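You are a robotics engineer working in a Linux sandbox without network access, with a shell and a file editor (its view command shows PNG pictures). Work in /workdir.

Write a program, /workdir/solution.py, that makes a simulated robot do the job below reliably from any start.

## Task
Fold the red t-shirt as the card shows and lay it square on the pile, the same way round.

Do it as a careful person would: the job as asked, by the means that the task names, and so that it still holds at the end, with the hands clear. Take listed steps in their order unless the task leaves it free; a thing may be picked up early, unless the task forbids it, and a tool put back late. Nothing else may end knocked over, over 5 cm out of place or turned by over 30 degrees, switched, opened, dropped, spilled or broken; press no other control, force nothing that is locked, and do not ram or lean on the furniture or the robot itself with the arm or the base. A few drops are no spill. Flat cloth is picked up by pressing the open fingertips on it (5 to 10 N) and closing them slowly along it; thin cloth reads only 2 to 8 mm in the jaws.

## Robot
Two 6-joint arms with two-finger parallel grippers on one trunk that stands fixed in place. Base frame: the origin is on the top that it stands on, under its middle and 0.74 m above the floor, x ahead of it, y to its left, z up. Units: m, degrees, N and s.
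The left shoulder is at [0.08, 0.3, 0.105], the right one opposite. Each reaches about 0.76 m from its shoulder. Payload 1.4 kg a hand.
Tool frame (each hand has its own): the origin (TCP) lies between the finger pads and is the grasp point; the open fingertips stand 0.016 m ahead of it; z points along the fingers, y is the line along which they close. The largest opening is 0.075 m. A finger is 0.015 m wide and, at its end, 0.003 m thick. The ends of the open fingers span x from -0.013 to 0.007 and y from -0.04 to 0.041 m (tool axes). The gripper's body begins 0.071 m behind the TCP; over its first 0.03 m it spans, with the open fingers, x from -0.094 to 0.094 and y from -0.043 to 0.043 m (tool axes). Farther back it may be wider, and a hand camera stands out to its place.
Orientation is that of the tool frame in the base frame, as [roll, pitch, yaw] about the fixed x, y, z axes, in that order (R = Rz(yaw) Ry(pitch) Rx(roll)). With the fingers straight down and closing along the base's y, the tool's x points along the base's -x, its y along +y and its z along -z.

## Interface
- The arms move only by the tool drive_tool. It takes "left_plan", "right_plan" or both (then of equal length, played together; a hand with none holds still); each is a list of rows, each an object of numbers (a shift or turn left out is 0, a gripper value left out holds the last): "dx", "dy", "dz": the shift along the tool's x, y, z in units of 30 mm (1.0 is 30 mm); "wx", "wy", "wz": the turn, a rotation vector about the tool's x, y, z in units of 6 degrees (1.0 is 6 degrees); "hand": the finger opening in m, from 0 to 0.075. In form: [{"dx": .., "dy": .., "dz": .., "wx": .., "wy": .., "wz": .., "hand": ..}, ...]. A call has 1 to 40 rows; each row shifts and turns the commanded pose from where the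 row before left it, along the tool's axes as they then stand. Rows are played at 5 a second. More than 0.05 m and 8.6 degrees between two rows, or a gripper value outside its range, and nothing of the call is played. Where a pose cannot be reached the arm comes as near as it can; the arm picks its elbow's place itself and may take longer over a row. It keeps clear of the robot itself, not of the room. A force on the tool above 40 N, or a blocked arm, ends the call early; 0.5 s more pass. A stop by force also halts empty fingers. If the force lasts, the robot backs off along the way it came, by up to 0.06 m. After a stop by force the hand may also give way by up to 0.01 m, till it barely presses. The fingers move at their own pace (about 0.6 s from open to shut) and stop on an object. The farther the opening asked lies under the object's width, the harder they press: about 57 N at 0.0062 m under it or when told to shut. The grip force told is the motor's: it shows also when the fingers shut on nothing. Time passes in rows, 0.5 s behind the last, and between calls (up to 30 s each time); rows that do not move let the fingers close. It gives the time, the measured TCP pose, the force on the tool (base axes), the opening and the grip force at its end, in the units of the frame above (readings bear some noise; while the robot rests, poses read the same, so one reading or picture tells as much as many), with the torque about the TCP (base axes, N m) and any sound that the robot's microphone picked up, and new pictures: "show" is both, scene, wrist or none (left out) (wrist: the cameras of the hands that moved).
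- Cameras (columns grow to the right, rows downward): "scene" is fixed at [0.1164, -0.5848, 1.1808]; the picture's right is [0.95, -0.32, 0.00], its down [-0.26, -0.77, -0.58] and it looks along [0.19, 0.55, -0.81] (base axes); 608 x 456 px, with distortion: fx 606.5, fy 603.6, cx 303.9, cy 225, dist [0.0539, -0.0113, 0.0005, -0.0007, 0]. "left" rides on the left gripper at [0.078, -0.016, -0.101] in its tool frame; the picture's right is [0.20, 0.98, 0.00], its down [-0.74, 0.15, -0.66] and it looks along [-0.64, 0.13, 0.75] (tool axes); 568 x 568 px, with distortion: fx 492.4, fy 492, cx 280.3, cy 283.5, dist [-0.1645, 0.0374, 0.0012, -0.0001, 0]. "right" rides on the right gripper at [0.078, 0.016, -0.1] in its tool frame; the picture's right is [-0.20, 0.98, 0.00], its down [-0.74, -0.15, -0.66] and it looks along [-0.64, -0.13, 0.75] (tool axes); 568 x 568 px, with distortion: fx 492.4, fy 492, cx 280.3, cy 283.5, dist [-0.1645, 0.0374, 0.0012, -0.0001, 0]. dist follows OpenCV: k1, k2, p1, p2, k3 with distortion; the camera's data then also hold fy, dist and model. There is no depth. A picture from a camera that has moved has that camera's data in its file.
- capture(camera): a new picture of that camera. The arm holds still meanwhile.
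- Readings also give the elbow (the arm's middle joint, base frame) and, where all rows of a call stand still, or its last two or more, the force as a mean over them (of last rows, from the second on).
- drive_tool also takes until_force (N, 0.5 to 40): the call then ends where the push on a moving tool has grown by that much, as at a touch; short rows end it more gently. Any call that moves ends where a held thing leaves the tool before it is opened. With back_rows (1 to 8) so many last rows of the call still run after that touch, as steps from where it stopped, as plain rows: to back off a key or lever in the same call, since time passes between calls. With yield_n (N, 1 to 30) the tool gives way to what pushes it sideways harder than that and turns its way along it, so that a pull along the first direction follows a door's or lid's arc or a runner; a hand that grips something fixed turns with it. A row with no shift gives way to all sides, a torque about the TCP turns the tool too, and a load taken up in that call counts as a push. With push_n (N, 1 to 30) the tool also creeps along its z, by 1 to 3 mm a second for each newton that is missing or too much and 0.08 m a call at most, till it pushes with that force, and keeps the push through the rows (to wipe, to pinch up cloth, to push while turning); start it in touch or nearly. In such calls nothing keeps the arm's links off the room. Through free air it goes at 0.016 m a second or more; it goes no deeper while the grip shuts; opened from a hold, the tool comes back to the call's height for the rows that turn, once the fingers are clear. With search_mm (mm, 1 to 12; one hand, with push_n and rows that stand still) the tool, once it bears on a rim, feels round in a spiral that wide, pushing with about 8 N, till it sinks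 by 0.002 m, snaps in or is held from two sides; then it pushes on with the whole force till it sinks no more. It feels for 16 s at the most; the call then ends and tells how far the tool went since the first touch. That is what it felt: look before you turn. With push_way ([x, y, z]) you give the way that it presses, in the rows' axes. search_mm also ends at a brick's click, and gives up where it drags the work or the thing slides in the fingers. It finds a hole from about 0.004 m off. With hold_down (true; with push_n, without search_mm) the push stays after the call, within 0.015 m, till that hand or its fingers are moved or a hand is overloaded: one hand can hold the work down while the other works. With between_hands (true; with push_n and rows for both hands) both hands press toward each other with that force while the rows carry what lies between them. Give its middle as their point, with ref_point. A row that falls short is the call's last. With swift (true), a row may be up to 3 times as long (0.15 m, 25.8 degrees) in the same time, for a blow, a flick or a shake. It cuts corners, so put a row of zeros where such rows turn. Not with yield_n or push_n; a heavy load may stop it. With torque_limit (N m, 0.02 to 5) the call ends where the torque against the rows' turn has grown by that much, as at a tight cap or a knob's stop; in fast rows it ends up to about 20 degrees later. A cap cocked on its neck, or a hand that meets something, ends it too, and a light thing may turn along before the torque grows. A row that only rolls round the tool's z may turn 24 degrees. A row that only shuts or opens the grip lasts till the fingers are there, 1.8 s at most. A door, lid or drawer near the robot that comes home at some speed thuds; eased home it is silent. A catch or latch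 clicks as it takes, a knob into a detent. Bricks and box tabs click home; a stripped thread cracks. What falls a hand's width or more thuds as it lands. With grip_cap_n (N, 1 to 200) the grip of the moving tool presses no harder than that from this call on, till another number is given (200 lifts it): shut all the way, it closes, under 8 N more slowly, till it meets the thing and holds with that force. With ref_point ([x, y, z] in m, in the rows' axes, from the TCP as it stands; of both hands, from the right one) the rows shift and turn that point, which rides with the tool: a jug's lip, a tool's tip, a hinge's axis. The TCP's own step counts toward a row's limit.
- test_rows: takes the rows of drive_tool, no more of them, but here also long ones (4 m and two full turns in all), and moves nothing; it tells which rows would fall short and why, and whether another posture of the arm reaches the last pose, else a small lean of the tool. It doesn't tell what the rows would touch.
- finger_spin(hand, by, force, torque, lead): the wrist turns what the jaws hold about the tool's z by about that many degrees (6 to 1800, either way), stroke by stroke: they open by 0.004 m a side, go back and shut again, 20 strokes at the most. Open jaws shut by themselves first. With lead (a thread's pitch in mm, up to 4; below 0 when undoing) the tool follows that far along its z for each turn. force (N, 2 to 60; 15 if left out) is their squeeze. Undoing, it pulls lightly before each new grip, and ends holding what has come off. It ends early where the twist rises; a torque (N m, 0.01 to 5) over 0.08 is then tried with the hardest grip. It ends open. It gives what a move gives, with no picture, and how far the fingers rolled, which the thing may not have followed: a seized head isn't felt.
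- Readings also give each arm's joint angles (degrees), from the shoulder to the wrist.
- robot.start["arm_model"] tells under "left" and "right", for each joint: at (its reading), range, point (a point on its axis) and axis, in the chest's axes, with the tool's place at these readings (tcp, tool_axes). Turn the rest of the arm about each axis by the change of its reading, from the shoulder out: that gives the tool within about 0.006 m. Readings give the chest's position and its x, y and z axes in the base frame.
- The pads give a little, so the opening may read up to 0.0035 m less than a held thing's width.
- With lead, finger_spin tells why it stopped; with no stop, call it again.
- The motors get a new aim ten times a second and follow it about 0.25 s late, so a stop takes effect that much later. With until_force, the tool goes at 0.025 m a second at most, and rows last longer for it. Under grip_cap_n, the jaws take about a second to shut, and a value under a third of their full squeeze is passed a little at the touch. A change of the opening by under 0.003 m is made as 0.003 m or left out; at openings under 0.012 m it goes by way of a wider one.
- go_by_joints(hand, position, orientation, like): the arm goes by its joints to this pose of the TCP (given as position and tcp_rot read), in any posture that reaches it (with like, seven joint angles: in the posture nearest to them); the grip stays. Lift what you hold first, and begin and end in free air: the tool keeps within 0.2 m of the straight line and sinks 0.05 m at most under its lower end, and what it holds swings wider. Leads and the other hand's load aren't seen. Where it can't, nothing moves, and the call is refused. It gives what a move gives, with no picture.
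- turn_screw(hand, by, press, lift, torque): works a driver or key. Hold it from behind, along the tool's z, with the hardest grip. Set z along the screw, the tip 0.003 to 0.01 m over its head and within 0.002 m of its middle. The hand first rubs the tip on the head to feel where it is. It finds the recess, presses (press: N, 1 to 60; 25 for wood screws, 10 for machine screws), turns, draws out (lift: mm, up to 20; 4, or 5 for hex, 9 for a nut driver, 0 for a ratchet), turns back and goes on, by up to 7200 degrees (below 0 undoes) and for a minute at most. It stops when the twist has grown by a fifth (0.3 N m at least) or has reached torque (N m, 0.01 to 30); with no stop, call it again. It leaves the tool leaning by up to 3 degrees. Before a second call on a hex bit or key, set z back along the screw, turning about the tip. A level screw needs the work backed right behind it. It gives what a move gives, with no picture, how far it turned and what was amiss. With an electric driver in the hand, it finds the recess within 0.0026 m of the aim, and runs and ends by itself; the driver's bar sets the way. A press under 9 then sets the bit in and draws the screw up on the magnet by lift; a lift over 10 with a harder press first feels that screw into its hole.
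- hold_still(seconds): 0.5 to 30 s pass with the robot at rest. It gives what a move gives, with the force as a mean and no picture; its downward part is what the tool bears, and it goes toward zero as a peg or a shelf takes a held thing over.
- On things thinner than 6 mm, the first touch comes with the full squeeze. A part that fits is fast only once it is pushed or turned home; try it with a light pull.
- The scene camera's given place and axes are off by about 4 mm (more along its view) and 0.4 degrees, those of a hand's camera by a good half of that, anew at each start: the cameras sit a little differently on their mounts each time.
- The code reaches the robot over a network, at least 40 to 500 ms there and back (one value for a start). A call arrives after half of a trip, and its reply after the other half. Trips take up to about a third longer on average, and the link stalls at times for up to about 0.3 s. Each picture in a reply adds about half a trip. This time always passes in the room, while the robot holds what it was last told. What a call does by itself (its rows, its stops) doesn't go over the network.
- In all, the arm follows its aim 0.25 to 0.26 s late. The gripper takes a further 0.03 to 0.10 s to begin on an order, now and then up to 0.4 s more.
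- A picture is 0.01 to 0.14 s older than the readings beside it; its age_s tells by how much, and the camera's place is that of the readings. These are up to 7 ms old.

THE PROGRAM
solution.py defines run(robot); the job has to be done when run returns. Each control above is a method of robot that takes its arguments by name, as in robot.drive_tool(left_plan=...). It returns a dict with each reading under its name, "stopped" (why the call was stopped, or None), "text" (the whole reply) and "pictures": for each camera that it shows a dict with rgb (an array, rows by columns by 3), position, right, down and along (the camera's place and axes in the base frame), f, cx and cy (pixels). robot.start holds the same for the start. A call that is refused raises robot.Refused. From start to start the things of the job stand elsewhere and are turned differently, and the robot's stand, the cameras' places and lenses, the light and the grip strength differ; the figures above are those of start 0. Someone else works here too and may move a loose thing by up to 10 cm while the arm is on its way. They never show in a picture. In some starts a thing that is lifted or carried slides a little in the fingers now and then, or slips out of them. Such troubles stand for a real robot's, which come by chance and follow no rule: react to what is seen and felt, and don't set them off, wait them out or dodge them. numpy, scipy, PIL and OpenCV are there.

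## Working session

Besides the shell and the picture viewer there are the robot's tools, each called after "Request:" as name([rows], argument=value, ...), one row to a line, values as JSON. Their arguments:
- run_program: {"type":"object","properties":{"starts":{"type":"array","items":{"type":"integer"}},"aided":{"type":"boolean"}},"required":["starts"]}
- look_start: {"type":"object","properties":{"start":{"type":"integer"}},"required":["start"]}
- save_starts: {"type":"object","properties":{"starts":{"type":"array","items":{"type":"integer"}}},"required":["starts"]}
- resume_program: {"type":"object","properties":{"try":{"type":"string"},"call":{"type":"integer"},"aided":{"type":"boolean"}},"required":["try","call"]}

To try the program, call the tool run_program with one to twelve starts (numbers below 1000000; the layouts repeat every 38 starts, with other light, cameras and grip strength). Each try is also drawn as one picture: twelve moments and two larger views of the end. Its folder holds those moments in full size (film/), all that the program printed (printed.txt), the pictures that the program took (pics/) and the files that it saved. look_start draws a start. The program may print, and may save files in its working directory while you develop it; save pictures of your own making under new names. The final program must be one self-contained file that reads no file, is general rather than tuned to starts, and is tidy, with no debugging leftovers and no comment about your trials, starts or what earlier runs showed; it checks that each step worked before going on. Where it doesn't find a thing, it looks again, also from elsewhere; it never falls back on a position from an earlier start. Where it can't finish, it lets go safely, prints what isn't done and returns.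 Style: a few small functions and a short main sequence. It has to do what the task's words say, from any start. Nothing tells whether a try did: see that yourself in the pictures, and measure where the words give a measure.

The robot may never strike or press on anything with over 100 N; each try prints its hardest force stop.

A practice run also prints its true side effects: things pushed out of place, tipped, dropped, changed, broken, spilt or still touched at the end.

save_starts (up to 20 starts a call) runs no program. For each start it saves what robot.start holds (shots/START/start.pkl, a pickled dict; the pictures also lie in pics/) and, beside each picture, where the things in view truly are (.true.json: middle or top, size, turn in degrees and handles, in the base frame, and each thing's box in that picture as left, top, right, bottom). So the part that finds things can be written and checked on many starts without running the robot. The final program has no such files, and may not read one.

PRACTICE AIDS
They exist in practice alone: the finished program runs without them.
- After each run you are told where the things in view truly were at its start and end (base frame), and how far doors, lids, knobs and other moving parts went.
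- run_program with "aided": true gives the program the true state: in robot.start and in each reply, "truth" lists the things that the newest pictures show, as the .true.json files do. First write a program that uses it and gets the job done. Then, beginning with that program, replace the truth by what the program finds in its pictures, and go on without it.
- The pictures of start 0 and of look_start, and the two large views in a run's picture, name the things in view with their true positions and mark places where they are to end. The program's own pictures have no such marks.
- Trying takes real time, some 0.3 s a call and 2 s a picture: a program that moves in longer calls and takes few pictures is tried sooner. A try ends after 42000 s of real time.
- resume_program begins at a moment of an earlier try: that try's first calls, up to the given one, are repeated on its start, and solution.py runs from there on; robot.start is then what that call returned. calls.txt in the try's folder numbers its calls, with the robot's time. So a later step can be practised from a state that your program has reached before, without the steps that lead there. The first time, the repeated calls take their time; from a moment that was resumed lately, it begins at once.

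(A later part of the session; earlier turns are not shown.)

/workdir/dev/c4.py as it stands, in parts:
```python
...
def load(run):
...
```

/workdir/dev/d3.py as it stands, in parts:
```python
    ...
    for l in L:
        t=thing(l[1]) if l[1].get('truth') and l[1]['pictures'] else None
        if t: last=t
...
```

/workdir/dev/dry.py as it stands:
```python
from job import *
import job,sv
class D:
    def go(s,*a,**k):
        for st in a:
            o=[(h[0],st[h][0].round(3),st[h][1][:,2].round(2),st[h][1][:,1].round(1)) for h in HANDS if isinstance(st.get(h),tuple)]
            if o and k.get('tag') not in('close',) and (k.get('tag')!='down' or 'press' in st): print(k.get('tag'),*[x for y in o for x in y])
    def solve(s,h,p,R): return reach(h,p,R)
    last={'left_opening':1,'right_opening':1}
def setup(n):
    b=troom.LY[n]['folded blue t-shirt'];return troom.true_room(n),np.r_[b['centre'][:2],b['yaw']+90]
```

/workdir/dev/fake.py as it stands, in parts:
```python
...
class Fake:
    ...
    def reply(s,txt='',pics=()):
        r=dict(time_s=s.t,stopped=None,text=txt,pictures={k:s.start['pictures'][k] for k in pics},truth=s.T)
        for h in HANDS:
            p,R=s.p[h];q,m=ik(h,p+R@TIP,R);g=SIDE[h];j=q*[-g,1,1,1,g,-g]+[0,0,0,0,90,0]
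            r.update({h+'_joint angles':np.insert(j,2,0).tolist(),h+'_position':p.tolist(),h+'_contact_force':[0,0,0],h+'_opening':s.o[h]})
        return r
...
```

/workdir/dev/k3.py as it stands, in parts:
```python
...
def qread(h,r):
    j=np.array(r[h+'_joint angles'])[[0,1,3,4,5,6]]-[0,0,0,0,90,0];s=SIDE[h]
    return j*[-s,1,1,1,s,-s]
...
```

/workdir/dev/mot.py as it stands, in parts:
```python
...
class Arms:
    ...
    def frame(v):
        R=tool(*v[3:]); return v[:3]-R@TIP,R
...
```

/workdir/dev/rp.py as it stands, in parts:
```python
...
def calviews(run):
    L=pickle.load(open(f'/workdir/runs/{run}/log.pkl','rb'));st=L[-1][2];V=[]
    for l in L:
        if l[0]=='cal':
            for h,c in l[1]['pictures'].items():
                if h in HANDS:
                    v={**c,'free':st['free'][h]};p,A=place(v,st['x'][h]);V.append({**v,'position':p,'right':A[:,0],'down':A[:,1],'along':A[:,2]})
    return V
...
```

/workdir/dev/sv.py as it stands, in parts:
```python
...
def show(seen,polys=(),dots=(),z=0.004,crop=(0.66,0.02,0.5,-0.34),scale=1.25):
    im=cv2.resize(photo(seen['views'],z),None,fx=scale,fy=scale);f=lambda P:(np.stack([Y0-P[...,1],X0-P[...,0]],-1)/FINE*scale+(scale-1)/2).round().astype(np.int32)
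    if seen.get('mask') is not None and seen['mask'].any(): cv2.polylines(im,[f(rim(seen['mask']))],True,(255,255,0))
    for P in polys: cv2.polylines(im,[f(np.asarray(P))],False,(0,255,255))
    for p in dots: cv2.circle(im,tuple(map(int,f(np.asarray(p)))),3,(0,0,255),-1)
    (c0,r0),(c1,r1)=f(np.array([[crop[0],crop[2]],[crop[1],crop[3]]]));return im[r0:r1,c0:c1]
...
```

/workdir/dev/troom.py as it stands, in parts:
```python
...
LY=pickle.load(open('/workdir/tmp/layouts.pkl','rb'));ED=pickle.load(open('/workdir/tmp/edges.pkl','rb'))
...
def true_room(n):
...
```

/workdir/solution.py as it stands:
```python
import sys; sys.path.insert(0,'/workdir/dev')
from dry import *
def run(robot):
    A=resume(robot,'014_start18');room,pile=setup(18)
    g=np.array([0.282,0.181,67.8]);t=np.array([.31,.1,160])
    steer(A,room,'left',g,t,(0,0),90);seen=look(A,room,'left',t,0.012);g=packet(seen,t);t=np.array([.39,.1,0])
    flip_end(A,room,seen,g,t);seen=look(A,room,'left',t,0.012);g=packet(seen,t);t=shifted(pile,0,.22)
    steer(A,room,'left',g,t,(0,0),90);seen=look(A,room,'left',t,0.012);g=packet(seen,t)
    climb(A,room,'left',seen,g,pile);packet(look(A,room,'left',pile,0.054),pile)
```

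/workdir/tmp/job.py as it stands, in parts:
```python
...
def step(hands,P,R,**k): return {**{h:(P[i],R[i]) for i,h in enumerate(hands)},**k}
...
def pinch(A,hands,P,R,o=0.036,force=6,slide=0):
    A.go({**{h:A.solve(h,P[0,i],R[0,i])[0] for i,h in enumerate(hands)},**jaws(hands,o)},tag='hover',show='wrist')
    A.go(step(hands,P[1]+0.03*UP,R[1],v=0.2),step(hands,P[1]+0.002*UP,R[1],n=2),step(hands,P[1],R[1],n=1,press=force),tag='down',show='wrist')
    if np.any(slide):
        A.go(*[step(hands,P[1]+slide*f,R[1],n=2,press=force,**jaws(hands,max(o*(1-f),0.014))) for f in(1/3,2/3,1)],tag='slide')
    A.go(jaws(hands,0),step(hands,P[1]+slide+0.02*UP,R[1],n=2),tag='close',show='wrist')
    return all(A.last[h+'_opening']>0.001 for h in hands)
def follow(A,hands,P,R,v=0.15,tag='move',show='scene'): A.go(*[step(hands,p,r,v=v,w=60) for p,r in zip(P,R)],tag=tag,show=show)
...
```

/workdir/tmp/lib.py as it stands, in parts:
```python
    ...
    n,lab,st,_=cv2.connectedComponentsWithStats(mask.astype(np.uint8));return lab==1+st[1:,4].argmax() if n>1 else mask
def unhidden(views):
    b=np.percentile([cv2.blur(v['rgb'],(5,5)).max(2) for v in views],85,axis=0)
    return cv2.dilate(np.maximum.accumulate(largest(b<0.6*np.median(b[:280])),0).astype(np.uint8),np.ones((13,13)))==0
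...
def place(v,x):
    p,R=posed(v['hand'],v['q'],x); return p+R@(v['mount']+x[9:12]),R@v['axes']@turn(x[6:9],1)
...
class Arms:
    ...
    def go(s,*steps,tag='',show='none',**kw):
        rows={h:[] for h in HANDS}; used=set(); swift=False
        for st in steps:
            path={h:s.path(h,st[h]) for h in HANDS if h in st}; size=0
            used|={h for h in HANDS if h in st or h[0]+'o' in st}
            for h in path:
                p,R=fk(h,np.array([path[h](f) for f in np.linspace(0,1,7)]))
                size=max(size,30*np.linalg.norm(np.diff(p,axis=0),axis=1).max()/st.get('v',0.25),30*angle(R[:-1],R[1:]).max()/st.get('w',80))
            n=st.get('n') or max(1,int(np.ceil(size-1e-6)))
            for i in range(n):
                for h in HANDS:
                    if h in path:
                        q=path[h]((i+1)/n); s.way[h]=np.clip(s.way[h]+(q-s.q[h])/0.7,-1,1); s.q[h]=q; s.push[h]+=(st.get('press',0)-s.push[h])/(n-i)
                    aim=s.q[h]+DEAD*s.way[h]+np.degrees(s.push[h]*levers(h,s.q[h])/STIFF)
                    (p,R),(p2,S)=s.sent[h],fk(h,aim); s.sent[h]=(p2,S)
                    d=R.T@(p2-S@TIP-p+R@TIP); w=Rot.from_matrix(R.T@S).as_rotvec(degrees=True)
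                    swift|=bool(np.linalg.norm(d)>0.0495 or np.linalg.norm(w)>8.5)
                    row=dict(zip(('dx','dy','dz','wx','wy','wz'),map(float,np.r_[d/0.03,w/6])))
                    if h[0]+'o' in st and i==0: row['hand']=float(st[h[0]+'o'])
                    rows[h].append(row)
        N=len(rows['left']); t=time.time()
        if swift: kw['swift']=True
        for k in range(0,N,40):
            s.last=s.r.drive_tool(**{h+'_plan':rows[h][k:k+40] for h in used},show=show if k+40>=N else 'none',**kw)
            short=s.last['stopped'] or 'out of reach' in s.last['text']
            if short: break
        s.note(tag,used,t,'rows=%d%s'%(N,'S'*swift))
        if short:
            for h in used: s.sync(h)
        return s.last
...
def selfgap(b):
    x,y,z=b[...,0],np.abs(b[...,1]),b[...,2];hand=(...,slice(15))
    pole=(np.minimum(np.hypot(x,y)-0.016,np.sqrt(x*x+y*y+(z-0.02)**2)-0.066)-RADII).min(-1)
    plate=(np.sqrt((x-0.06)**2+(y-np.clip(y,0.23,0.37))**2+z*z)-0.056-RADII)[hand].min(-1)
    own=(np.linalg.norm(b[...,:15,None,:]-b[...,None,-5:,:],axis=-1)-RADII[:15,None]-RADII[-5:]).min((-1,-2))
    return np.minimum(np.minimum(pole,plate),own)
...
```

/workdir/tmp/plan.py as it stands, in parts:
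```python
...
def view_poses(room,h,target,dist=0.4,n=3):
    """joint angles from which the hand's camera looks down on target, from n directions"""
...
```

```bash
mkdir -p /workdir/dev/parts; cd /workdir/dev/parts; cat > a_base.py <<'E'
"""Fold the red t-shirt as the card shows and lay it square on the pile, the same way round.

Units are metres and degrees. A pose on the table is (x, y, angle). A shirt's frame has its origin in the middle
of the neck line and its x axis from the hem to the collar; a folded shirt's origin is its middle.
"""
from dataclasses import dataclass

import cv2
import numpy as np
from scipy import ndimage
from scipy.spatial import cKDTree
from scipy.spatial.transform import Rotation

UP = np.array([0, 0, 1.0])


class Failed(Exception):
    """A step did not leave the shirt as it should."""


class Missed(Failed):
    """A step did not get hold of the shirt, which still lies as it did."""


# ---------------------------------------------------------------------------------------------------- geometry

def vec(x, y=0.0, z=0.0):
    return np.array([x, y, z], float)


def dot(a, b):
    return (a * b).sum(-1)


def norm(v):
    return np.linalg.norm(v, axis=-1)


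def unit(v):
    return v / np.maximum(norm(v), 1e-9)[..., None]


def level(v):
    return v * [1, 1, 0]


def wrap(angle):
    return (angle + 180) % 360 - 180


def toward(angle):
    a = np.radians(angle)
    return np.stack([np.cos(a), np.sin(a), np.zeros_like(a)], -1)


def bearing(v):
    return np.degrees(np.arctan2(v[..., 1], v[..., 0]))


def turn(axis, angle=1.0):
    v = np.asarray(axis) * np.radians(angle)[..., None]
    return Rotation.from_rotvec(v.reshape(-1, 3)).as_matrix().reshape(v.shape[:-1] + (3, 3))


def put(pose, points):
    """Points given in the frame of a pose (or of many poses), in the base frame."""
    p = np.asarray(points, float)
    g = np.reshape(pose, np.shape(pose)[:-1] + (1,) * (p.ndim - 1) + (3,))
    c, s = np.cos(np.radians(g[..., 2])), np.sin(np.radians(g[..., 2]))
    x, y = g[..., 0] + c * p[..., 0] - s * p[..., 1], g[..., 1] + s * p[..., 0] + c * p[..., 1]
    return np.stack([x, y, 0 * x + (p[..., 2] if p.shape[-1] == 3 else 0)], -1)


def local(pose, points):
    """Points of the base frame, in the frame of a pose."""
    return put((0, 0, -pose[2]), points[..., :2] - pose[:2])


def shifted(pose, x, y=0.0, angle=0.0):
    return np.r_[put(pose, (x, y))[:2], wrap(pose[2] + angle)]


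def off_line(p, a, b):
    """Distance of p from the segment ab."""
    d = b - a
    return norm(p - a - d * np.clip(dot(p - a, d) / (dot(d, d) + 1e-9), 0, 1)[..., None])


def excess(x, scale):
    """A cost that is nil up to zero and rises steeply past scale."""
    return (np.maximum(x, 0) / scale) ** 3


def grid(*axes):
    return np.stack(np.meshgrid(*axes), -1).reshape(-1, len(axes)).astype(float)


# -------------------------------------------------------------------------------------------------- kinematics

HANDS = ("left", "right")
SIDE = {"left": 1, "right": -1}
BASE = {hand: vec(0.06, 0.3 * SIDE[hand], 0.105) for hand in HANDS}
UPPER_ARM, FOREARM, CRANK = 0.264, 0.2522, 13.76
LOW, HIGH = np.array([-145, -37, 14, -88, -88, -118.0]), np.array([145, 118, 175, 88, 88, 118.0])
TIP = vec(-0.003, 0, 0.016)
HAND_BALLS = np.array([(0, y, -0.016, 0.015) for y in (-0.025, 0.025)]
                      + [(-0.007, y, -0.056, 0.025) for y in (-0.025, 0.025)]
                      + [(x, y, -0.101, 0.02) for x in (-0.075, -0.027, 0.023, 0.081) for y in (-0.025, 0.025)]
                      + [(0.085, 0, -0.121, 0.03), (-0.041, 0, -0.141, 0.035), (-0.041, 0, -0.181, 0.035)])
RADII = np.array([0.02, 0.02, 0.027, 0.027] + [0.02] * 4 + [0.016] * 4 + [0.025, 0.033, 0.037]
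                 + [0.04, 0.035, 0.05, 0.042, 0.04, 0.04, 0.042, 0.056, 0.04, 0.04, 0.042, 0.055, 0.045])


def tool(yaw, tilt=0.0):
    """Orientation with the fingers down, closing across yaw and tilted toward it."""
    return turn(UP, yaw) @ turn([0, -1, 0], tilt) @ np.diag([-1.0, 1, -1])


def chain(hand, q):
    """Fingertip place, tool axes, and (shoulder, elbow, forearm end, wrist, wrist axis, elbow axis)."""
    out, across = toward(q[..., 0]), toward(q[..., 0] + 90)
    _, lift, bend, pitch, swing, roll = np.moveaxis(np.radians(q), -1, 0)[..., None]

    def link(angle):
        return np.sin(angle) * out + np.cos(angle) * UP

    slope = lift + bend + pitch
    shoulder = BASE[hand] + 0.02 * out
    elbow = shoulder + UPPER_ARM * link(lift)
    end = elbow + FOREARM * link(lift + bend - np.radians(CRANK))
    wrist, normal = end + 0.075 * link(slope), link(slope + np.pi / 2)
    z = np.cos(swing) * link(slope) + np.sin(swing) * across
    x = np.cos(roll) * normal + np.sin(roll) * np.cross(z, normal)
    axes = np.stack([x, np.cross(z, x), z], -1)
    return wrist + 0.181 * z + 0.041 * x, axes, (shoulder, elbow, end, wrist, normal, across)


def joints_for(hand, tip, axes, offset=0.0):
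    """Joint angles for a fingertip pose, and their margin to the arm's limits."""
    x, z = axes[..., 0], axes[..., 2]
    wrist = tip - 0.181 * z - 0.041 * x - BASE[hand]
    out, across = toward(bearing(wrist)), toward(bearing(wrist) + 90)
    slope = (np.arctan2(dot(z, out), z[..., 2]) + 0.4 * np.pi) % (2 * np.pi) - 0.4 * np.pi
    normal = np.cos(slope)[..., None] * out - np.sin(slope)[..., None] * UP
    u, v = dot(wrist, out) - 0.02 - 0.075 * np.sin(slope), wrist[..., 2] - 0.075 * np.cos(slope)
    knee = np.arccos(np.clip((u * u + v * v - UPPER_ARM ** 2 - FOREARM ** 2) / (2 * UPPER_ARM * FOREARM), -1, 1))
    lift = np.arctan2(u, v) - np.arctan2(FOREARM * np.sin(knee), UPPER_ARM + FOREARM * np.cos(knee))
    bend = knee + np.radians(CRANK)
    swing = np.arcsin(np.clip(dot(z, across), -1, 1))
    roll = np.arctan2(dot(np.cross(normal, x), z), dot(normal, x))
    q = np.degrees(np.stack([np.radians(bearing(wrist)), lift, bend, slope - lift - bend, swing, roll], -1))
    margin = np.minimum(q - offset - LOW, HIGH - q + offset).min(-1)
    return q, np.minimum(margin, (UPPER_ARM + FOREARM - np.hypot(u, v)) * 500)


def reach(hand, tip, axes, offset=0.0):
    """Joint angles for a pose, with the tool tilted no more than the arm needs."""
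    tilts = np.array(sorted(np.arange(-40, 125.0), key=abs))
    q, margin = joints_for(hand, tip, turn(unit(np.cross(tip - BASE[hand], UP)), tilts) @ axes, offset)
    return q[np.argmax(np.minimum(margin, 4))]


def balls(hand, q):
    """Centres of the balls (see RADII) that cover the hand and the arm."""
    tip, axes, (shoulder, elbow, end, wrist, normal, _) = chain(hand, q)
    arm = ([wrist - 0.065 * normal, wrist - 0.05 * normal + (end - wrist) * 2 / 3]
           + [end + (elbow - end) * f for f in np.linspace(0, 1, 6)]
           + [shoulder + (elbow - shoulder) * f for f in (0.75, 0.5, 0.25, 0)] + [BASE[hand] - 0.06 * UP + 0 * tip])
    held = tip[..., None, :] + HAND_BALLS[:, :3] @ np.swapaxes(axes, -1, -2)
    return np.concatenate([held, np.stack(arm, -2)], -2).astype(np.float32)


def gap(a, b):
    """Clearance between the balls of the two arms."""
    a, b = a[..., :26, :], b[..., :26, :]
    square = dot(a, a)[..., None] + dot(b, b)[..., None, :] - 2 * a @ np.swapaxes(b, -1, -2)
    return (np.sqrt(np.abs(square)) - RADII[:26, None] - RADII[:26]).min((-1, -2))


def own_gap(b):
    """Clearance of an arm's balls from the trunk, the arms' feet and its own upper arm."""
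    x, y, z = b[..., 0], np.abs(b[..., 1]), b[..., 2]
    trunk = np.minimum(np.hypot(x, y) - 0.016, np.sqrt(x * x + y * y + (z - 0.02) ** 2) - 0.066) - RADII
    feet = np.sqrt((x - 0.06) ** 2 + (y - np.clip(y, 0.23, 0.37)) ** 2 + z * z) - 0.056 - RADII
    arm = norm(b[..., :15, None, :] - b[..., None, -5:, :]) - RADII[:15, None] - RADII[-5:]
    return np.min([trunk.min(-1), feet[..., :15].min(-1), arm.min((-1, -2))], 0)


def levers(hand, q, back=0.0):
    """Each joint's lever for a downward force at the fingertips, or a little back from them."""
    tip, axes, (shoulder, elbow, end, wrist, normal, across) = chain(hand, q)
    pivots = ((shoulder, UP), (shoulder, across), (elbow, across), (end, across), (wrist, -normal), (wrist, axes[:, 2]))
    point = tip + (wrist + 0.06 * axes[:, 2] - tip) * back
    return np.array([dot(np.cross(point - origin, -UP), axis) for origin, axis in pivots])


def sag(hand, q):
    """How far the joints give under the hand's weight, unseen by their motors."""
    return levers(hand, q, 1.0) * [0, 1.8 * np.sin(np.radians(q[0])) ** 2, 0, 3.6, 10.8, 0]


def posed(hand, q, errors):
    """True fingertip pose at the read joint angles q."""
    return chain(hand, q + errors[:6] + sag(hand, q))[:2]


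# ------------------------------------------------------------------------------------------------------ motion

FRICTION = np.array([0.4, 0.9, 0.6, 0.6, 0.55, 0.45])
PLAY = np.array([0.14, 0.03, 0.03, 0.05, 0.07, 0.11])
STIFFNESS = np.array([80, 80, 80, 30, 10, 10.0])
PARKED = np.array([0, -35, 110, 75, 0, 0.0])


@dataclass
class Step:
    """goals gives each hand joint angles, a (tip, axes) pair to go to in a line, or None to stay."""
    goals: dict
    opening: float = None
    speed: float = 0.25
    spin: float = 80
    rows: int = 0
    press: float = 0


class Arms:
    """Drives both arms to true poses, making up for the joints' friction, give and calibration errors."""

    def __init__(self, robot):
        self.robot, self.reply = robot, robot.start
        self.q, self.sent, self.way, self.push, self.unhidden = {}, {}, {}, {}, {}
        self.errors = {hand: np.zeros(15) for hand in HANDS}
        for hand in HANDS:
            self.sync(hand)

    def read(self, hand):
        side = SIDE[hand]
        angles = np.delete(self.reply[hand + "_joint angles"], 2) - [0, 0, 0, 0, 90, 0]
        return angles * [-side, 1, 1, 1, side, -side]

    def sync(self, hand):
        self.q[hand], self.way[hand], self.push[hand] = self.read(hand), np.zeros(6), 0.0
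        self.sent[hand] = chain(hand, self.q[hand])[:2]

    def angles(self, hand):
        return self.read(hand) - PLAY * self.way[hand]

    def pose(self, hand):
        return posed(hand, self.angles(hand), self.errors[hand])

    def span(self):
        return norm(self.pose("left")[0] - self.pose("right")[0])

    def holds(self, hand):
        return 0.001 < self.reply[hand + "_opening"] and self.reply[hand + "_grasp_force"] > 5

    def solve(self, hand, tip, axes):
        q = reach(hand, tip, axes, self.errors[hand][:6])
        return q - self.errors[hand][:6] - sag(hand, q)

    def path(self, hand, goal):
        """Joint angles as a function of the share of the way to the goal."""
        q = self.q[hand]
        if not isinstance(goal, tuple):
            return lambda share: q + (goal - q) * share
        tip, axes = posed(hand, q, self.errors[hand])
        end = posed(hand, self.solve(hand, *goal), self.errors[hand])[1]
        swing = Rotation.from_matrix(end @ axes.T).as_rotvec(degrees=True)
        return lambda share: self.solve(hand, tip + (goal[0] - tip) * share, turn(swing, share) @ axes)

    def row(self, hand):
        """The drive_tool row that takes the hand's command to its present aim."""
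        give = np.degrees(self.push[hand] * levers(hand, self.q[hand]) / STIFFNESS)
        tip, axes = self.sent[hand]
        new_tip, new_axes = self.sent[hand] = chain(hand, self.q[hand] + FRICTION * self.way[hand] + give)[:2]
        shift = axes.T @ (new_tip - new_axes @ TIP - tip) + TIP
        return np.r_[shift / 0.03, Rotation.from_matrix(axes.T @ new_axes).as_rotvec(degrees=True) / 6]

    def rows(self, step, hands):
        """Yields, row by row, what each hand is told during a step."""
        paths = {hand: self.path(hand, goal) for hand, goal in step.goals.items() if goal is not None}
        count = max([step.rows or rows_needed(hand, path, step) for hand, path in paths.items()], default=1)
        for i in range(count):
            for hand, path in paths.items():
                q = path((i + 1) / count)
                self.way[hand] = np.clip(self.way[hand] + (q - self.q[hand]) / 0.7, -1, 1)
                self.push[hand] += (step.press - self.push[hand]) / (count - i)
                self.q[hand] = q
            told = {hand: dict(zip(("dx", "dy", "dz", "wx", "wy", "wz"), self.row(hand).tolist())) for hand in hands}
            if step.opening is not None and i == 0:
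                for hand in step.goals:
                    told[hand]["hand"] = float(step.opening)
            yield told

    def go(self, *steps, show="none"):
        """Plays the steps; raises Failed if the arms did not get to their end."""
        hands = [hand for hand in HANDS if any(hand in step.goals for step in steps)]
        rows = [row for step in steps for row in self.rows(step, hands)]
        swift = any(too_long(row[hand]) for row in rows for hand in hands)
        for first in range(0, len(rows), 40):
            plans = {hand + "_plan": [row[hand] for row in rows[first:first + 40]] for hand in hands}
            try:
                self.reply = self.robot.drive_tool(**plans, swift=swift, show=show)
                trouble = self.reply["stopped"]
            except self.robot.Refused as refusal:
                trouble = str(refusal)
            if trouble or "out of reach" in self.reply["text"]:
                short = max(norm(chain(h, self.q[h])[0] - chain(h, self.read(h))[0]) for h in hands)
                for hand in hands:
                    self.sync(hand)
                if trouble or short > 0.03:
                    raise Failed(trouble or "a pose was out of reach")
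                return

    def park(self, *hands):
        self.go(Step(dict.fromkeys(hands or HANDS, PARKED), opening=0.075))

    def view(self, hand):
        """The hand's newest picture with the camera's true place."""
        picture = self.reply["pictures"][hand]
        tip, axes = chain(hand, self.read(hand))[:2]
        camera = np.array([picture["right"], picture["down"], picture["along"]]).T
        return self.placed({**picture, "hand": hand, "q": self.angles(hand),
                            "mount": (axes.T @ (picture["position"] - tip), axes.T @ camera)})

    def placed(self, view):
        eye, axes = camera_pose(view, self.errors[view["hand"]])
        return {**view, "eye": eye, "axes": axes, "unhidden": self.unhidden.get(view["hand"])}

    def tour(self, hand, postures):
        """Takes a picture at each posture and parks the arm again."""
        views = []
        for q in postures:
            self.go(Step({hand: q}), show="wrist")
            views.append(self.view(hand))
        self.park(hand)
        return views


def rows_needed(hand, path, step):
    tips, axes, _ = chain(hand, np.array([path(share) for share in np.linspace(0, 1, 7)]))
    turns = np.degrees(Rotation.from_matrix(np.swapaxes(axes[:-1], 1, 2) @ axes[1:]).magnitude())
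    seconds = 6 * max(norm(np.diff(tips, axis=0)).max() / step.speed, turns.max() / step.spin)
    return max(1, int(np.ceil(5 * seconds - 1e-6)))


def too_long(row):
    """Whether a row needs drive_tool's swift mode."""
    return bool(norm([row["dx"], row["dy"], row["dz"]]) > 1.65 or norm([row["wx"], row["wy"], row["wz"]]) > 1.41)


E
cat > b_cal.py <<'E'
# ------------------------------------------------------------------------------------------------- calibration

# Spread of an arm's errors: six joint offsets, then the turn and the shift of its camera on the mount.
ERROR_SPREAD = np.array([0.5, 0.15, 0.15, 3, 2, 3] + [0.25] * 3 + [0.0015] * 3)
TABLE_VIEWS = np.array([[22, -15, 88, 76, -45, -110], [-5, -5, 85, 72, -45, -110], [-12, -25, 95, 78, -45, -110]])
ROOM_VIEWS = np.array([[-19, 3, 85, 66, -27, -80], [0, -15, 83, 78, -59, -100], [4, -13, 101, 76, -10, -90],
                       [14, -29, 95, 74, 14, -97], [7, -27, 86, 78, 11, -87], [14, -28, 83, 79, 34, -101],
                       [-25, -27, 103, 77, 51, -99]])


def mirrored(hand, postures):
    """Postures of the left arm, for either arm."""
    return postures * np.array([SIDE[hand], 1, 1, 1, SIDE[hand], SIDE[hand]], float)


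def camera_pose(view, errors):
    tip, axes = posed(view["hand"], view["q"], errors)
    return tip + axes @ (view["mount"][0] + errors[9:12]), axes @ view["mount"][1] @ turn(errors[6:9])


def largest(mask):
    count, labels, stats, _ = cv2.connectedComponentsWithStats(mask.astype(np.uint8))
    return labels == 1 + stats[1:, cv2.CC_STAT_AREA].argmax() if count > 1 else mask > 0


def unhidden(views):
    """The pixels of a hand's camera that its own dark fingers leave free."""
    bright = np.percentile([cv2.blur(view["rgb"], (5, 5)).max(2) for view in views], 85, axis=0)
    fingers = np.maximum.accumulate(largest(bright < 0.6 * np.median(bright[:len(bright) // 2])), 0)
    return cv2.dilate(fingers.astype(np.uint8), np.ones((13, 13))) == 0


def features(view):
    """Rays (in camera axes) and descriptors of a picture's marked spots."""
    grey = cv2.createCLAHE(3, (6, 6)).apply(cv2.GaussianBlur(view["rgb"][..., 0], (0, 0), 0.8))
    spots, marks = cv2.SIFT_create(1500, contrastThreshold=0.012).detectAndCompute(
        grey, 255 * view["unhidden"].astype(np.uint8))
    if len(spots) < 2:
        return np.ones((2, 3)), np.zeros((2, 128), np.float32)
    lens = np.array([[view["f"], 0, view["cx"]], [0, view["fy"], view["cy"]], [0, 0, 1]])
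    rays = cv2.undistortPointsIter(np.array([[spot.pt] for spot in spots]), lens, np.array(view["dist"]),
                                   None, None, (3, 20, 1e-9))[:, 0]
    return np.c_[rays, np.ones(len(rays))], np.sqrt(marks / marks.sum(1, keepdims=True))


def matches(views):
    """For each pair of views, their numbers and the rays of the spots that both show."""
    found, pairs = [features(view) for view in views], []
    for i, (rays, marks) in enumerate(found):
        for j, (other_rays, other_marks) in enumerate(found[:i]):
            likeness = marks @ other_marks.T
            best, second = likeness.argmax(1), np.partition(likeness, -2, 1)[:, -2]
            mutual = likeness.argmax(0)[best] == np.arange(len(best))
            good = mutual & (1 - likeness.max(1) < 0.6 * (1 - second))
            good &= norm(rays - other_rays[best]) > 0.01
            pairs.append((i, j, rays[good], other_rays[best[good]]))
    return pairs


def consistent(pairs):
    """A sample of the matches that agree on one camera motion per pair of views."""
    kept = []
    for i, j, a, b in pairs:
        agree = cv2.findEssentialMat(a[:, :2], b[:, :2], np.eye(3), cv2.RANSAC, 0.999, 0.002)[1] if len(a) > 11 else None
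        if agree is not None and agree.sum() > max(11, len(a) / 2):
            kept += [(i, j, a[k], b[k]) for k in np.random.default_rng(0).permutation(np.flatnonzero(agree))[:50]]
    if len(kept) < 200:
        raise Failed("the cameras show too little to calibrate the arms")
    return [np.array(column) for column in zip(*kept)]


def fit_errors(views, pairs):
    """The arms' errors that make the rays of matched spots meet."""
    i, j, a, b = consistent(pairs)

    def errors(scaled):
        return dict(zip(HANDS, scaled.reshape(2, -1) * ERROR_SPREAD))

    def misses(scaled):
        eyes, axes = map(np.array, zip(*[camera_pose(view, errors(scaled)[view["hand"]]) for view in views]))
        line, u, w = unit(eyes[j] - eyes[i]), dot(axes[i], a[:, None]), dot(axes[j], b[:, None])
        m, n = np.cross(line, u), np.cross(line, w)
        return dot(m, w) / np.sqrt(dot(m, m) + dot(n, n) + 1e-4) * views[0]["f"]

    scaled, eye = np.zeros(2 * len(ERROR_SPREAD)), np.eye(2 * len(ERROR_SPREAD))
    for round_ in range(10):
        miss = misses(scaled)
        weight = 0.4 / np.sqrt(1 + (miss / max(0.5, 8 / 2 ** round_)) ** 2)
        slopes = np.array([(misses(scaled + 1e-3 * e) - miss) * weight / 1e-3 for e in eye])
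        scaled -= np.linalg.solve(slopes @ slopes.T + eye, slopes @ (miss * weight) + scaled)
    return errors(scaled)


def orbit(hand, centre):
    """Postures that show a thing on the table from several sides."""
    side, postures = SIDE[hand], []
    for swing, z, back, tilt in ((-70, .2, .07, 0), (-35, .15, .08, -10), (0, .2, .1, 0), (35, .15, .08, -10),
                                 (70, .2, .07, 0), (30, .2, .15, 20), (-30, .2, .15, 20)):
        tip = centre - back * toward(bearing(centre - BASE[hand]) + side * swing)
        tip = vec(np.clip(tip[0], 0.19, 0.5), side * np.clip(side * tip[1], -0.15, 0.27), z)
        out = bearing(tip - BASE[hand])
        postures.append(reach(hand, tip, tool(out + np.clip(wrap(bearing(centre - tip) - out), -80, 80), tilt)))
    return postures


def calibrate(arms):
    """Looks round the room and at the shirt, learns the arms' errors, and returns the views and their matches."""
    views = []
    for hand in HANDS:
        views += arms.tour(hand, mirrored(hand, np.r_[TABLE_VIEWS, ROOM_VIEWS]))
        arms.unhidden[hand] = unhidden([view for view in views if view["hand"] == hand])
    centre = Shape([arms.placed(view) for view in views], is_red, 0.03, doubt=0.5).centre
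    for hand in HANDS:
        views += arms.tour(hand, orbit(hand, centre))
        arms.unhidden[hand] = unhidden([view for view in views if view["hand"] == hand])
    views = [arms.placed(view) for view in views]
    pairs = matches(views)
    arms.errors = fit_errors(views, pairs)
    return [arms.placed(view) for view in views], pairs


E
cat > c_see.py <<'E'
# ------------------------------------------------------------------------------------------------------ vision

CELL, CORNER = 0.002, 0.85
CELLS = np.stack(np.meshgrid(CORNER - CELL * np.arange(475), CORNER - CELL * np.arange(850), [0.0], indexing="ij"),
                 -1)[:, :, 0].astype(np.float32)


def at(chart, points):
    """A table chart's values in the cells under the points."""
    row, column = [np.clip(((CORNER - points[..., k]) / CELL + 0.5).astype(int), 0, chart.shape[k] - 1) for k in (0, 1)]
    return chart[row, column]


def depth_in(mask):
    """Distance of each cell from the mask's border, negative outside."""
    inside, outside = [cv2.distanceTransform(m.astype(np.uint8), cv2.DIST_L2, 5) for m in (mask, ~mask)]
    return (np.maximum(inside - 0.5, 0) - np.maximum(outside - 0.5, 0)) * CELL


def from_above(view, image, z):
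    """An image of a view, charted onto the level plane at height z."""
    ray = (CELLS + (z * UP - view["eye"]).astype(np.float32)) @ view["axes"].astype(np.float32)
    x, y = [ray[..., k] / np.maximum(ray[..., 2], 1e-3) for k in (0, 1)]
    k1, k2, p1, p2, _ = map(float, view["dist"])
    r = np.minimum(x * x + y * y, 1.2)
    bulge = 1 + k1 * r + k2 * r * r
    column = view["cx"] + view["f"] * (x * bulge + 2 * p1 * x * y + p2 * (r + 2 * x * x))
    row = view["cy"] + view["fy"] * (y * bulge + p1 * (r + 2 * y * y) + 2 * p2 * x * y)
    return cv2.remap(image.astype(np.float32), column.astype(np.float32), row.astype(np.float32), cv2.INTER_LINEAR)


def tints(view, blur=0.8):
    """Logarithms of red over green, blue over green, and green."""
    red, green, blue = np.moveaxis(np.log(cv2.GaussianBlur(view["rgb"], (0, 0), blur).astype(np.float32) + 4), -1, 0)
    return red - green, blue - green, green


def is_red(view):
    return tints(view)[0] > 0.45


def is_blue(view):
    red, blue, _ = tints(view)
    return (blue - red > 0.3) & (blue > -0.1)


def votes(views, test, z):
    """For each cell, how many views pass the test there and how many fail it."""
    tally = 0
    for view in views:
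        passed = test(view)
        tally = tally + from_above(view, np.dstack([passed, ~passed]) & view["unhidden"][..., None], z)
    return tally[..., 0], tally[..., 1]


class Shape:
    """The outline, at height z, of the largest thing that has the tested colour in the views."""

    def __init__(self, views, test, z, doubt=0.0):
        yes, no = votes(views, test, z)
        colour = cv2.morphologyEx(((yes > 0.5) & (no < 0.5 + doubt * yes)).astype(np.uint8), cv2.MORPH_OPEN,
                                  np.ones((3, 3)))
        self.views, self.z, self.unseen = views, z, yes + no < 0.5
        self.mask = ndimage.binary_fill_holes(largest(colour))
        if self.mask.sum() * CELL ** 2 < 0.005:
            raise Failed("a shirt was not found")
        self.holes = self.mask & (yes < 0.5) & (no > 0.5)
        self.depth, self.centre = depth_in(self.mask), CELLS[self.mask].mean(0, dtype=float)
        cells = max(cv2.findContours(self.mask.astype(np.uint8), cv2.RETR_EXTERNAL, cv2.CHAIN_APPROX_NONE)[0], key=len)
        self.rim = ndimage.gaussian_filter1d(CELLS[cells[:, 0, 1], cells[:, 0, 0]].astype(float), 1.5, 0, mode="wrap")

    def inside(self, points):
        cells = [(CORNER - points[..., k]) / CELL for k in (0, 1)]
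        return ndimage.map_coordinates(self.depth, cells, order=1, mode="nearest")

    def edge(self, point, inward):
        """Where a line through the point, going inward, enters the shape."""
        line = point + np.arange(-0.04, 0.04, 0.001)[:, None] * inward
        within = self.inside(line) > 0
        if within[0] or not within.any():
            raise Failed("the shirt's edge is not where it should be")
        return line[within.argmax()]

    def extreme(self, pose, direction, x=(-1, 1), y=(-1, 1)):
        """The rim's farthest point in a direction, within the given ranges, all in the frame of a pose."""
        p = local(pose, self.rim)
        p = p[(x[0] < p[:, 0]) & (p[:, 0] < x[1]) & (y[0] < p[:, 1]) & (p[:, 1] < y[1])]
        if not len(p):
            raise Failed("the shirt is not where it should be")
        return p[dot(p, vec(*direction)).argmax()]

    def misfit(self, poses, points, normals, cap=0.012):
        depths = self.inside(put(poses, np.array([points - 0.006 * normals, points + 0.006 * normals])))
        return np.minimum(np.abs(depths - [[0.006], [-0.006]]), cap).mean((-1, -2))

    def fit(self, outline, near=None, within=(0.1, 0.1, 30)):
        """The pose at which a piece of outline best lies on the rim, and its mean miss."""
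        points, normals = along(outline)
        if near is None:
            rim, outward = along(self.rim, 0.01)
            k = np.linspace(0, len(points) - 1, 9).astype(int)[1:-1]
            angles = (bearing(outward)[:, None] - bearing(normals[k])).ravel()
            places = np.repeat(rim, len(k), 0) - dot(turn(UP, angles), np.tile(points[k], (len(rim), 1))[:, None])
            poses = np.c_[places[:, :2], angles]
        else:
            offsets = grid(*[np.linspace(-1, 1, 11)] * 3) * within
            poses = np.c_[put(near, offsets[:, :2])[:, :2], near[2] + offsets[:, 2]]
        middle = points.mean(0)
        poses[:, :2], points = put(poses, middle)[:, :2], points - middle
        poses = poses[np.argsort(self.misfit(poses, points, normals, 0.02))[:12]]
        for size in np.repeat([0.003, 0.0015, 0.0007], 3):
            tried = poses[:, None] + size * grid(*[[0, -1, 1]] * 3) * [1, 1, 400]
            miss = self.misfit(tried, points, normals)
            poses = tried[np.arange(len(poses)), miss.argmin(1)]
        return shifted(poses[miss.min(1).argmin()], *-middle[:2]), miss.min()


def along(corners, step=0.012):
    """Evenly spaced points and outward normals along a line of corners that runs anticlockwise."""
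    corners = put((0, 0, 0), corners)
    way = np.r_[0, np.cumsum(norm(np.diff(corners, axis=0)))]
    marks = np.arange(step / 2, way[-1], step)
    behind, points, ahead = [np.stack([np.interp(marks + d, way, c) for c in corners.T], -1)
                             for d in (-step / 2, 0, step / 2)]
    return points, np.cross(unit(ahead - behind), UP)


def box(length, width):
    return np.array([(1, -1), (1, 1), (-1, 1), (-1, -1), (1, -1)]) * (length / 2, width / 2)


E
sed -i 's/np.zeros(15) for hand/np.zeros(12) for hand/' a_base.py
cat > ../harness.py <<'E'


# ==== development harness (not part of the final program) ====
import os as _os, pickle as _pickle, sys as _sys, time as _time, traceback as _tb
_KNOWN = {h + '_' + k for h in HANDS for k in ('position', 'tcp_rot', 'contact_force', 'mean force', 'ft_torque', 'opening', 'grasp_force', 'joint angles', 'elbow')} | {'time_s', 'chest position', 'chest axes'}
_LOG = []; _FILE = [None]; _STATE = {}
def note(*a):
    if _FILE[0] is None: _FILE[0] = open('notes.txt', 'w')
    print(*[np.round(x, 3).tolist() if isinstance(x, (np.ndarray, float, np.floating)) else x for x in a], file=_FILE[0], flush=True)
def _pack(v): return {**v, 'rgb': cv2.imencode('.png', v['rgb'])[1], 'unhidden': None}
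class Spy:
    def __init__(s, robot): s.r = robot; s.start = robot.start; s.Refused = robot.Refused; s.n = 0
    def drive_tool(s, **k):
        f = _sys._getframe(2); names = []
        while f and len(names) < 4:
            if not f.f_code.co_name.startswith(('<', '_')): names.append(f.f_code.co_name)
            f = f.f_back
        if names[0] in _STATE.get('scene', ()): k['show'] = 'both' if k['show'] == 'wrist' else 'scene'
        t = _time.time(); r = s.r.drive_tool(**k); s.n += 1; A = _STATE['arms']; A.reply = r
        hands = [h for h in HANDS if h + '_plan' in k]
        extra = [l[:220] for l in r['text'].split('\n') if l and l.split(':')[0].strip() not in _KNOWN and 'joints allow' not in l and 'so far' not in l]
        note('#%d' % s.n, '<'.join(names[:3]), 't=%.0f real=%.0f rows=%d%s' % (r['time_s'], _time.time() - t, len(k[hands[0] + '_plan']), 'S' * k['swift']),
             *['%s%s e%s F%s o%.4f' % (h[0], np.round(A.pose(h)[0] * 1e3).astype(int).tolist(), np.round((A.pose(h)[0] - posed(h, A.q[h], A.errors[h])[0]) * 1e3).astype(int).tolist(), np.round(r[h + '_contact_force']).astype(int).tolist(), r[h + '_opening']) for h in hands], *extra)
        if extra: print('#%d' % s.n, names[:2], *[e[:150] for e in extra])
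        _LOG.append(dict(n=s.n, names=names, time=r['time_s'], truth=r.get('truth'), pics={c: _pack(A.view(c) if c in HANDS else p) for c, p in r['pictures'].items()},
                         tips={h: A.pose(h) for h in HANDS}, state=_pickle.dumps({a: getattr(A, a) for a in ('q', 'sent', 'way', 'push', 'errors')})))
        return r
_init = Arms.__init__
def _spied(s, robot): _STATE['arms'] = s; _init(s, Spy(robot))
Arms.__init__ = _spied
def save():
    A = _STATE['arms']
    _pickle.dump(dict(log=_LOG, unhidden=A.unhidden, errors=A.errors, **{k: v for k, v in _STATE.items() if k != 'arms'}), open('log.pkl', 'wb'))
def start_no(): return int(_os.getcwd().split('start')[-1].split('_')[0])
def resumed(robot, run):
    A = Arms(robot); D = _pickle.load(open(f'/workdir/runs/{run}/log.pkl', 'rb'))
    e = min(D['log'], key=lambda l: abs(l['time'] - robot.start['time_s'])); print('resumed at', e['n'], e['names'], e['time'], robot.start['time_s'])
    for k, v in _pickle.loads(e['state']).items(): setattr(A, k, v)
    A.unhidden = D['unhidden']; A.robot.n = e['n']; return A, D
E
cat > ../x_percept.py <<'E'
def run(robot):
    _sys.path.insert(0, '/workdir/dev'); import troom, plan as old
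    n = start_no(); arms = Arms(robot); _STATE['scene'] = ()
    try:
        arms.park(); t = _time.process_time(); views, pairs = calibrate(arms); note('cpu', _time.process_time() - t, *arms.errors.values())
        room = troom.true_room(n); room['height'][room['height'] > 0.095] = 0.27; c = troom.LY[n % 38]['folded blue t-shirt']['centre']
        hand = HANDS[c[1] < 0]; arms.tour(hand, old.view_poses(room, hand, np.r_[c[:2], 0.04]))
    finally: save()
E
cd ..; cat parts/*.py harness.py x_percept.py > ../solution.py; cat > t1.py <<'E'
import sys; sys.path.insert(0,'/workdir'); import solution as S, lib, numpy as np
q=np.array([20,10,80,60,25,40.]);x=np.r_[np.random.randn(12),0,0,0]
print(S.sag('left',q),lib.sag('left',q),S.levers('left',q)-lib.levers('left',q),np.abs(S.balls('right',q)-lib.balls('right',q)).max(),S.own_gap(S.balls('left',q)),lib.selfgap(lib.balls('left',q)))
print(S.joints_for('left',*S.chain('left',q)[:2]))
for n in range(38):
    pass
import troom
Q=S.mirrored('left',np.r_[S.TABLE_VIEWS,S.ROOM_VIEWS]);print(S.chain('left',Q)[0].round(2).tolist())
worst=[]
for n in range(38):
    room=troom.true_room(n);H=room['height'].copy();H[H>.095]=.27;m=[]
    for h in S.HANDS:
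        Q=np.r_[[S.PARKED],S.mirrored(h,np.r_[S.TABLE_VIEWS,S.ROOM_VIEWS]),[S.PARKED],S.orbit(h,np.array(troom.LY[n]['red t-shirt']['centre'])),[S.PARKED]]
        Q=np.concatenate([np.linspace(a,b,6) for a,b in zip(Q,Q[1:])]);B=S.balls(h,Q);c=troom.at
        P=np.stack(np.nonzero(H>.2),-1)*-.005+.85;d=np.linalg.norm(B[:,:23,None,:2]-P[::5],axis=-1).min(-1);m.append((np.hypot(d,np.maximum(B[:,:23,2]-.27,0))-S.RADII[:23]).min())
    worst.append(round(float(min(m)),2))
print(worst)
E
python3 t1.py
```

```text
[ 0.          0.07485289  0.          0.23288124 -0.2371668  -0.        ] [ 0.          0.07485289  0.          0.23288124 -0.2371668   0.        ] [0. 0. 0. 0. 0. 0.] 1.4703586903586086e-08 0.1765892332792282 0.17658920604283818
(array([20., 10., 80., 60., 25., 40.]), np.float64(28.000000000000014))
[[0.37, 0.26, 0.35], [0.37, 0.12, 0.32], [0.25, 0.1, 0.34], [0.37, 0.07, 0.24], [0.3, 0.12, 0.4], [0.34, 0.25, 0.19], [0.31, 0.37, 0.29], [0.31, 0.33, 0.33], [0.28, 0.43, 0.36], [0.32, 0.31, 0.26]]
[-0.01, -0.0, 0.02, -0.01, 0.03, 0.06, 0.0, 0.01, 0.01, 0.04, 0.06, 0.01, -0.02, 0.11, 0.03, 0.03, 0.07, 0.11, 0.07, -0.0, 0.11, 0.07, 0.13, 0.0, -0.01, 0.03, 0.1, 0.06, 0.04, 0.03, 0.0, 0.02, 0.05, 0.14, 0.08, 0.01, 0.04, 0.02]
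```

```bash
cd /workdir/dev; cat > t1.py <<'E'
import sys; sys.path.insert(0,'/workdir'); import solution as S, numpy as np, troom
def cardpts(n):
    o=troom.LY[n%38]['folding card'];a,b=o['size'][:2];g=S.grid(np.linspace(-.5,.5,43),np.linspace(-.5,.5,41))
    P=np.c_[g[:,0]*a,g[:,1]*b,.265*(1-2*np.abs(g[:,int(a>b)]))]
    return S.put(o['centre'][:2]+[o['yaw']],P)
if __name__=='__main__':
  W=[]
  for n in range(38):
    T=S.cKDTree(cardpts(n));m=[]
    for h in S.HANDS:
        st=np.array([0.6,25,76,79.6,0,0])
        Q=np.r_[[st,S.PARKED],S.mirrored(h,np.r_[S.TABLE_VIEWS,S.ROOM_VIEWS]),[S.PARKED],S.orbit(h,np.array(troom.LY[n]['red t-shirt']['centre'])),[S.PARKED]]
        Q=np.array([np.linspace(a,b,6) for a,b in zip(Q,Q[1:])]);B=S.balls(h,Q);m.append((T.query(B)[0]-S.RADII).min((1,2)))
    W.append(np.min(m,0))
  W=np.array(W);print(W.min(0).round(2),W.argmin(0))
  print([np.round(troom.LY[n]['folding card']['centre'][:2]+[troom.LY[n]['folding card']['yaw']],2).tolist() for n in (0,1,3,12,24,11,26,34)],troom.LY[0]['folding card']['size'])
E
python3 t1.py
```

```text
[-0.01  0.01  0.01  0.01  0.02  0.01  0.01  0.01  0.01  0.01  0.01  0.01
  0.01  0.03  0.03  0.03  0.03  0.03 -0.   -0.  ] [11 12 12 12 12 12 12 12 12 12 12 12 12 12 12 12 12 12 19 19]
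[[0.27, 0.59, 34.0], [0.32, 0.58, 63.0], [0.28, 0.58, 37.0], [0.27, 0.51, 36.0], [0.3, 0.59, 47.0], [0.47, -0.48, -93.0], [0.56, -0.58, -87.0], [0.53, -0.46, -98.0]] [0.42, 0.193, 0.265]
```

```bash
cd /workdir/dev; sed -i 's/(T.query(B)\[0\]-S.RADII).min((1,2))/(T.query(B)[0]-S.RADII)[...,:26].min((1,2))/; /print(\[np.round/d' t1.py; python3 t1.py; python3 -c "
import sys; sys.path.insert(0,'/workdir'); import solution as S, numpy as np, troom
for n in (19,12,0,11):
  c=np.array(troom.LY[n]['red t-shirt']['centre']);print(c,S.chain('left',np.array(S.orbit('left',c)))[0].round(2).tolist())
print(np.round([troom.LY[n]['red t-shirt']['centre'][:2] for n in range(38)],2).T)"
```

```text
[-0.01  0.04  0.03  0.03  0.04  0.04  0.04  0.04  0.05  0.05  0.05  0.04
  0.04  0.04  0.04  0.04  0.05  0.04 -0.   -0.  ] [11  1 12 12 12 12 12 12 12 12 12  1  1 12 12 12 12 12 19 19]
[0.218 0.129 0.028] [[0.25, 0.19, 0.2], [0.21, 0.21, 0.15], [0.19, 0.2, 0.2], [0.19, 0.15, 0.15], [0.19, 0.1, 0.2], [0.19, 0.17, 0.2], [0.19, 0.27, 0.2]]
[0.183 0.076 0.028] [[0.23, 0.13, 0.2], [0.19, 0.16, 0.15], [0.19, 0.16, 0.2], [0.19, 0.11, 0.15], [0.19, 0.07, 0.2], [0.19, 0.15, 0.2], [0.19, 0.23, 0.2]]
[0.271 0.147 0.028] [[0.29, 0.21, 0.2], [0.24, 0.22, 0.15], [0.19, 0.21, 0.2], [0.19, 0.15, 0.15], [0.21, 0.11, 0.2], [0.19, 0.16, 0.2], [0.21, 0.27, 0.2]]
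[ 0.224 -0.164  0.028] [[0.28, -0.12, 0.2], [0.25, -0.09, 0.15], [0.19, -0.07, 0.2], [0.19, -0.12, 0.15], [0.19, -0.15, 0.2], [0.19, -0.07, 0.2], [0.25, -0.02, 0.2]]
[[ 0.27  0.23  0.32  0.34  0.33  0.25  0.21  0.36  0.32  0.31  0.26  0.22
   0.18  0.29  0.27  0.17  0.31  0.33  0.26  0.22  0.28  0.28  0.32  0.38
   0.35  0.27  0.23  0.33  0.23  0.24  0.31  0.3   0.37  0.31  0.21  0.35
   0.31  0.28]
 [ 0.15  0.1   0.2   0.15  0.27  0.11  0.14  0.13  0.09  0.26  0.09 -0.16
   0.08  0.16  0.05  0.05  0.2   0.14  0.06  0.13  0.21  0.15  0.19  0.15
   0.15  0.04 -0.24  0.2   0.02  0.1   0.1   0.07  0.13  0.27 -0.08  0.15
   0.07  0.19]]
```

```bash
cd /workdir/dev; sed -i 's/side \* np.clip(side \* tip\[1\], -0.15, 0.27), z)/side * np.clip(side * tip[1], -0.15, 0.22), z)/; s/(-30, .2, .15, 20)/(-30, .23, .15, 20)/' parts/b_cal.py; cat parts/*.py harness.py x_percept.py > ../solution.py; python3 t1.py
```

```text
[-0.01  0.04  0.03  0.03  0.04  0.04  0.04  0.04  0.05  0.05  0.05  0.04
  0.04  0.04  0.04  0.04  0.05  0.04  0.04  0.02] [11  1 12 12 12 12 12 12 12 12 12  1  1 12 12 12 12 12 12 12]
```

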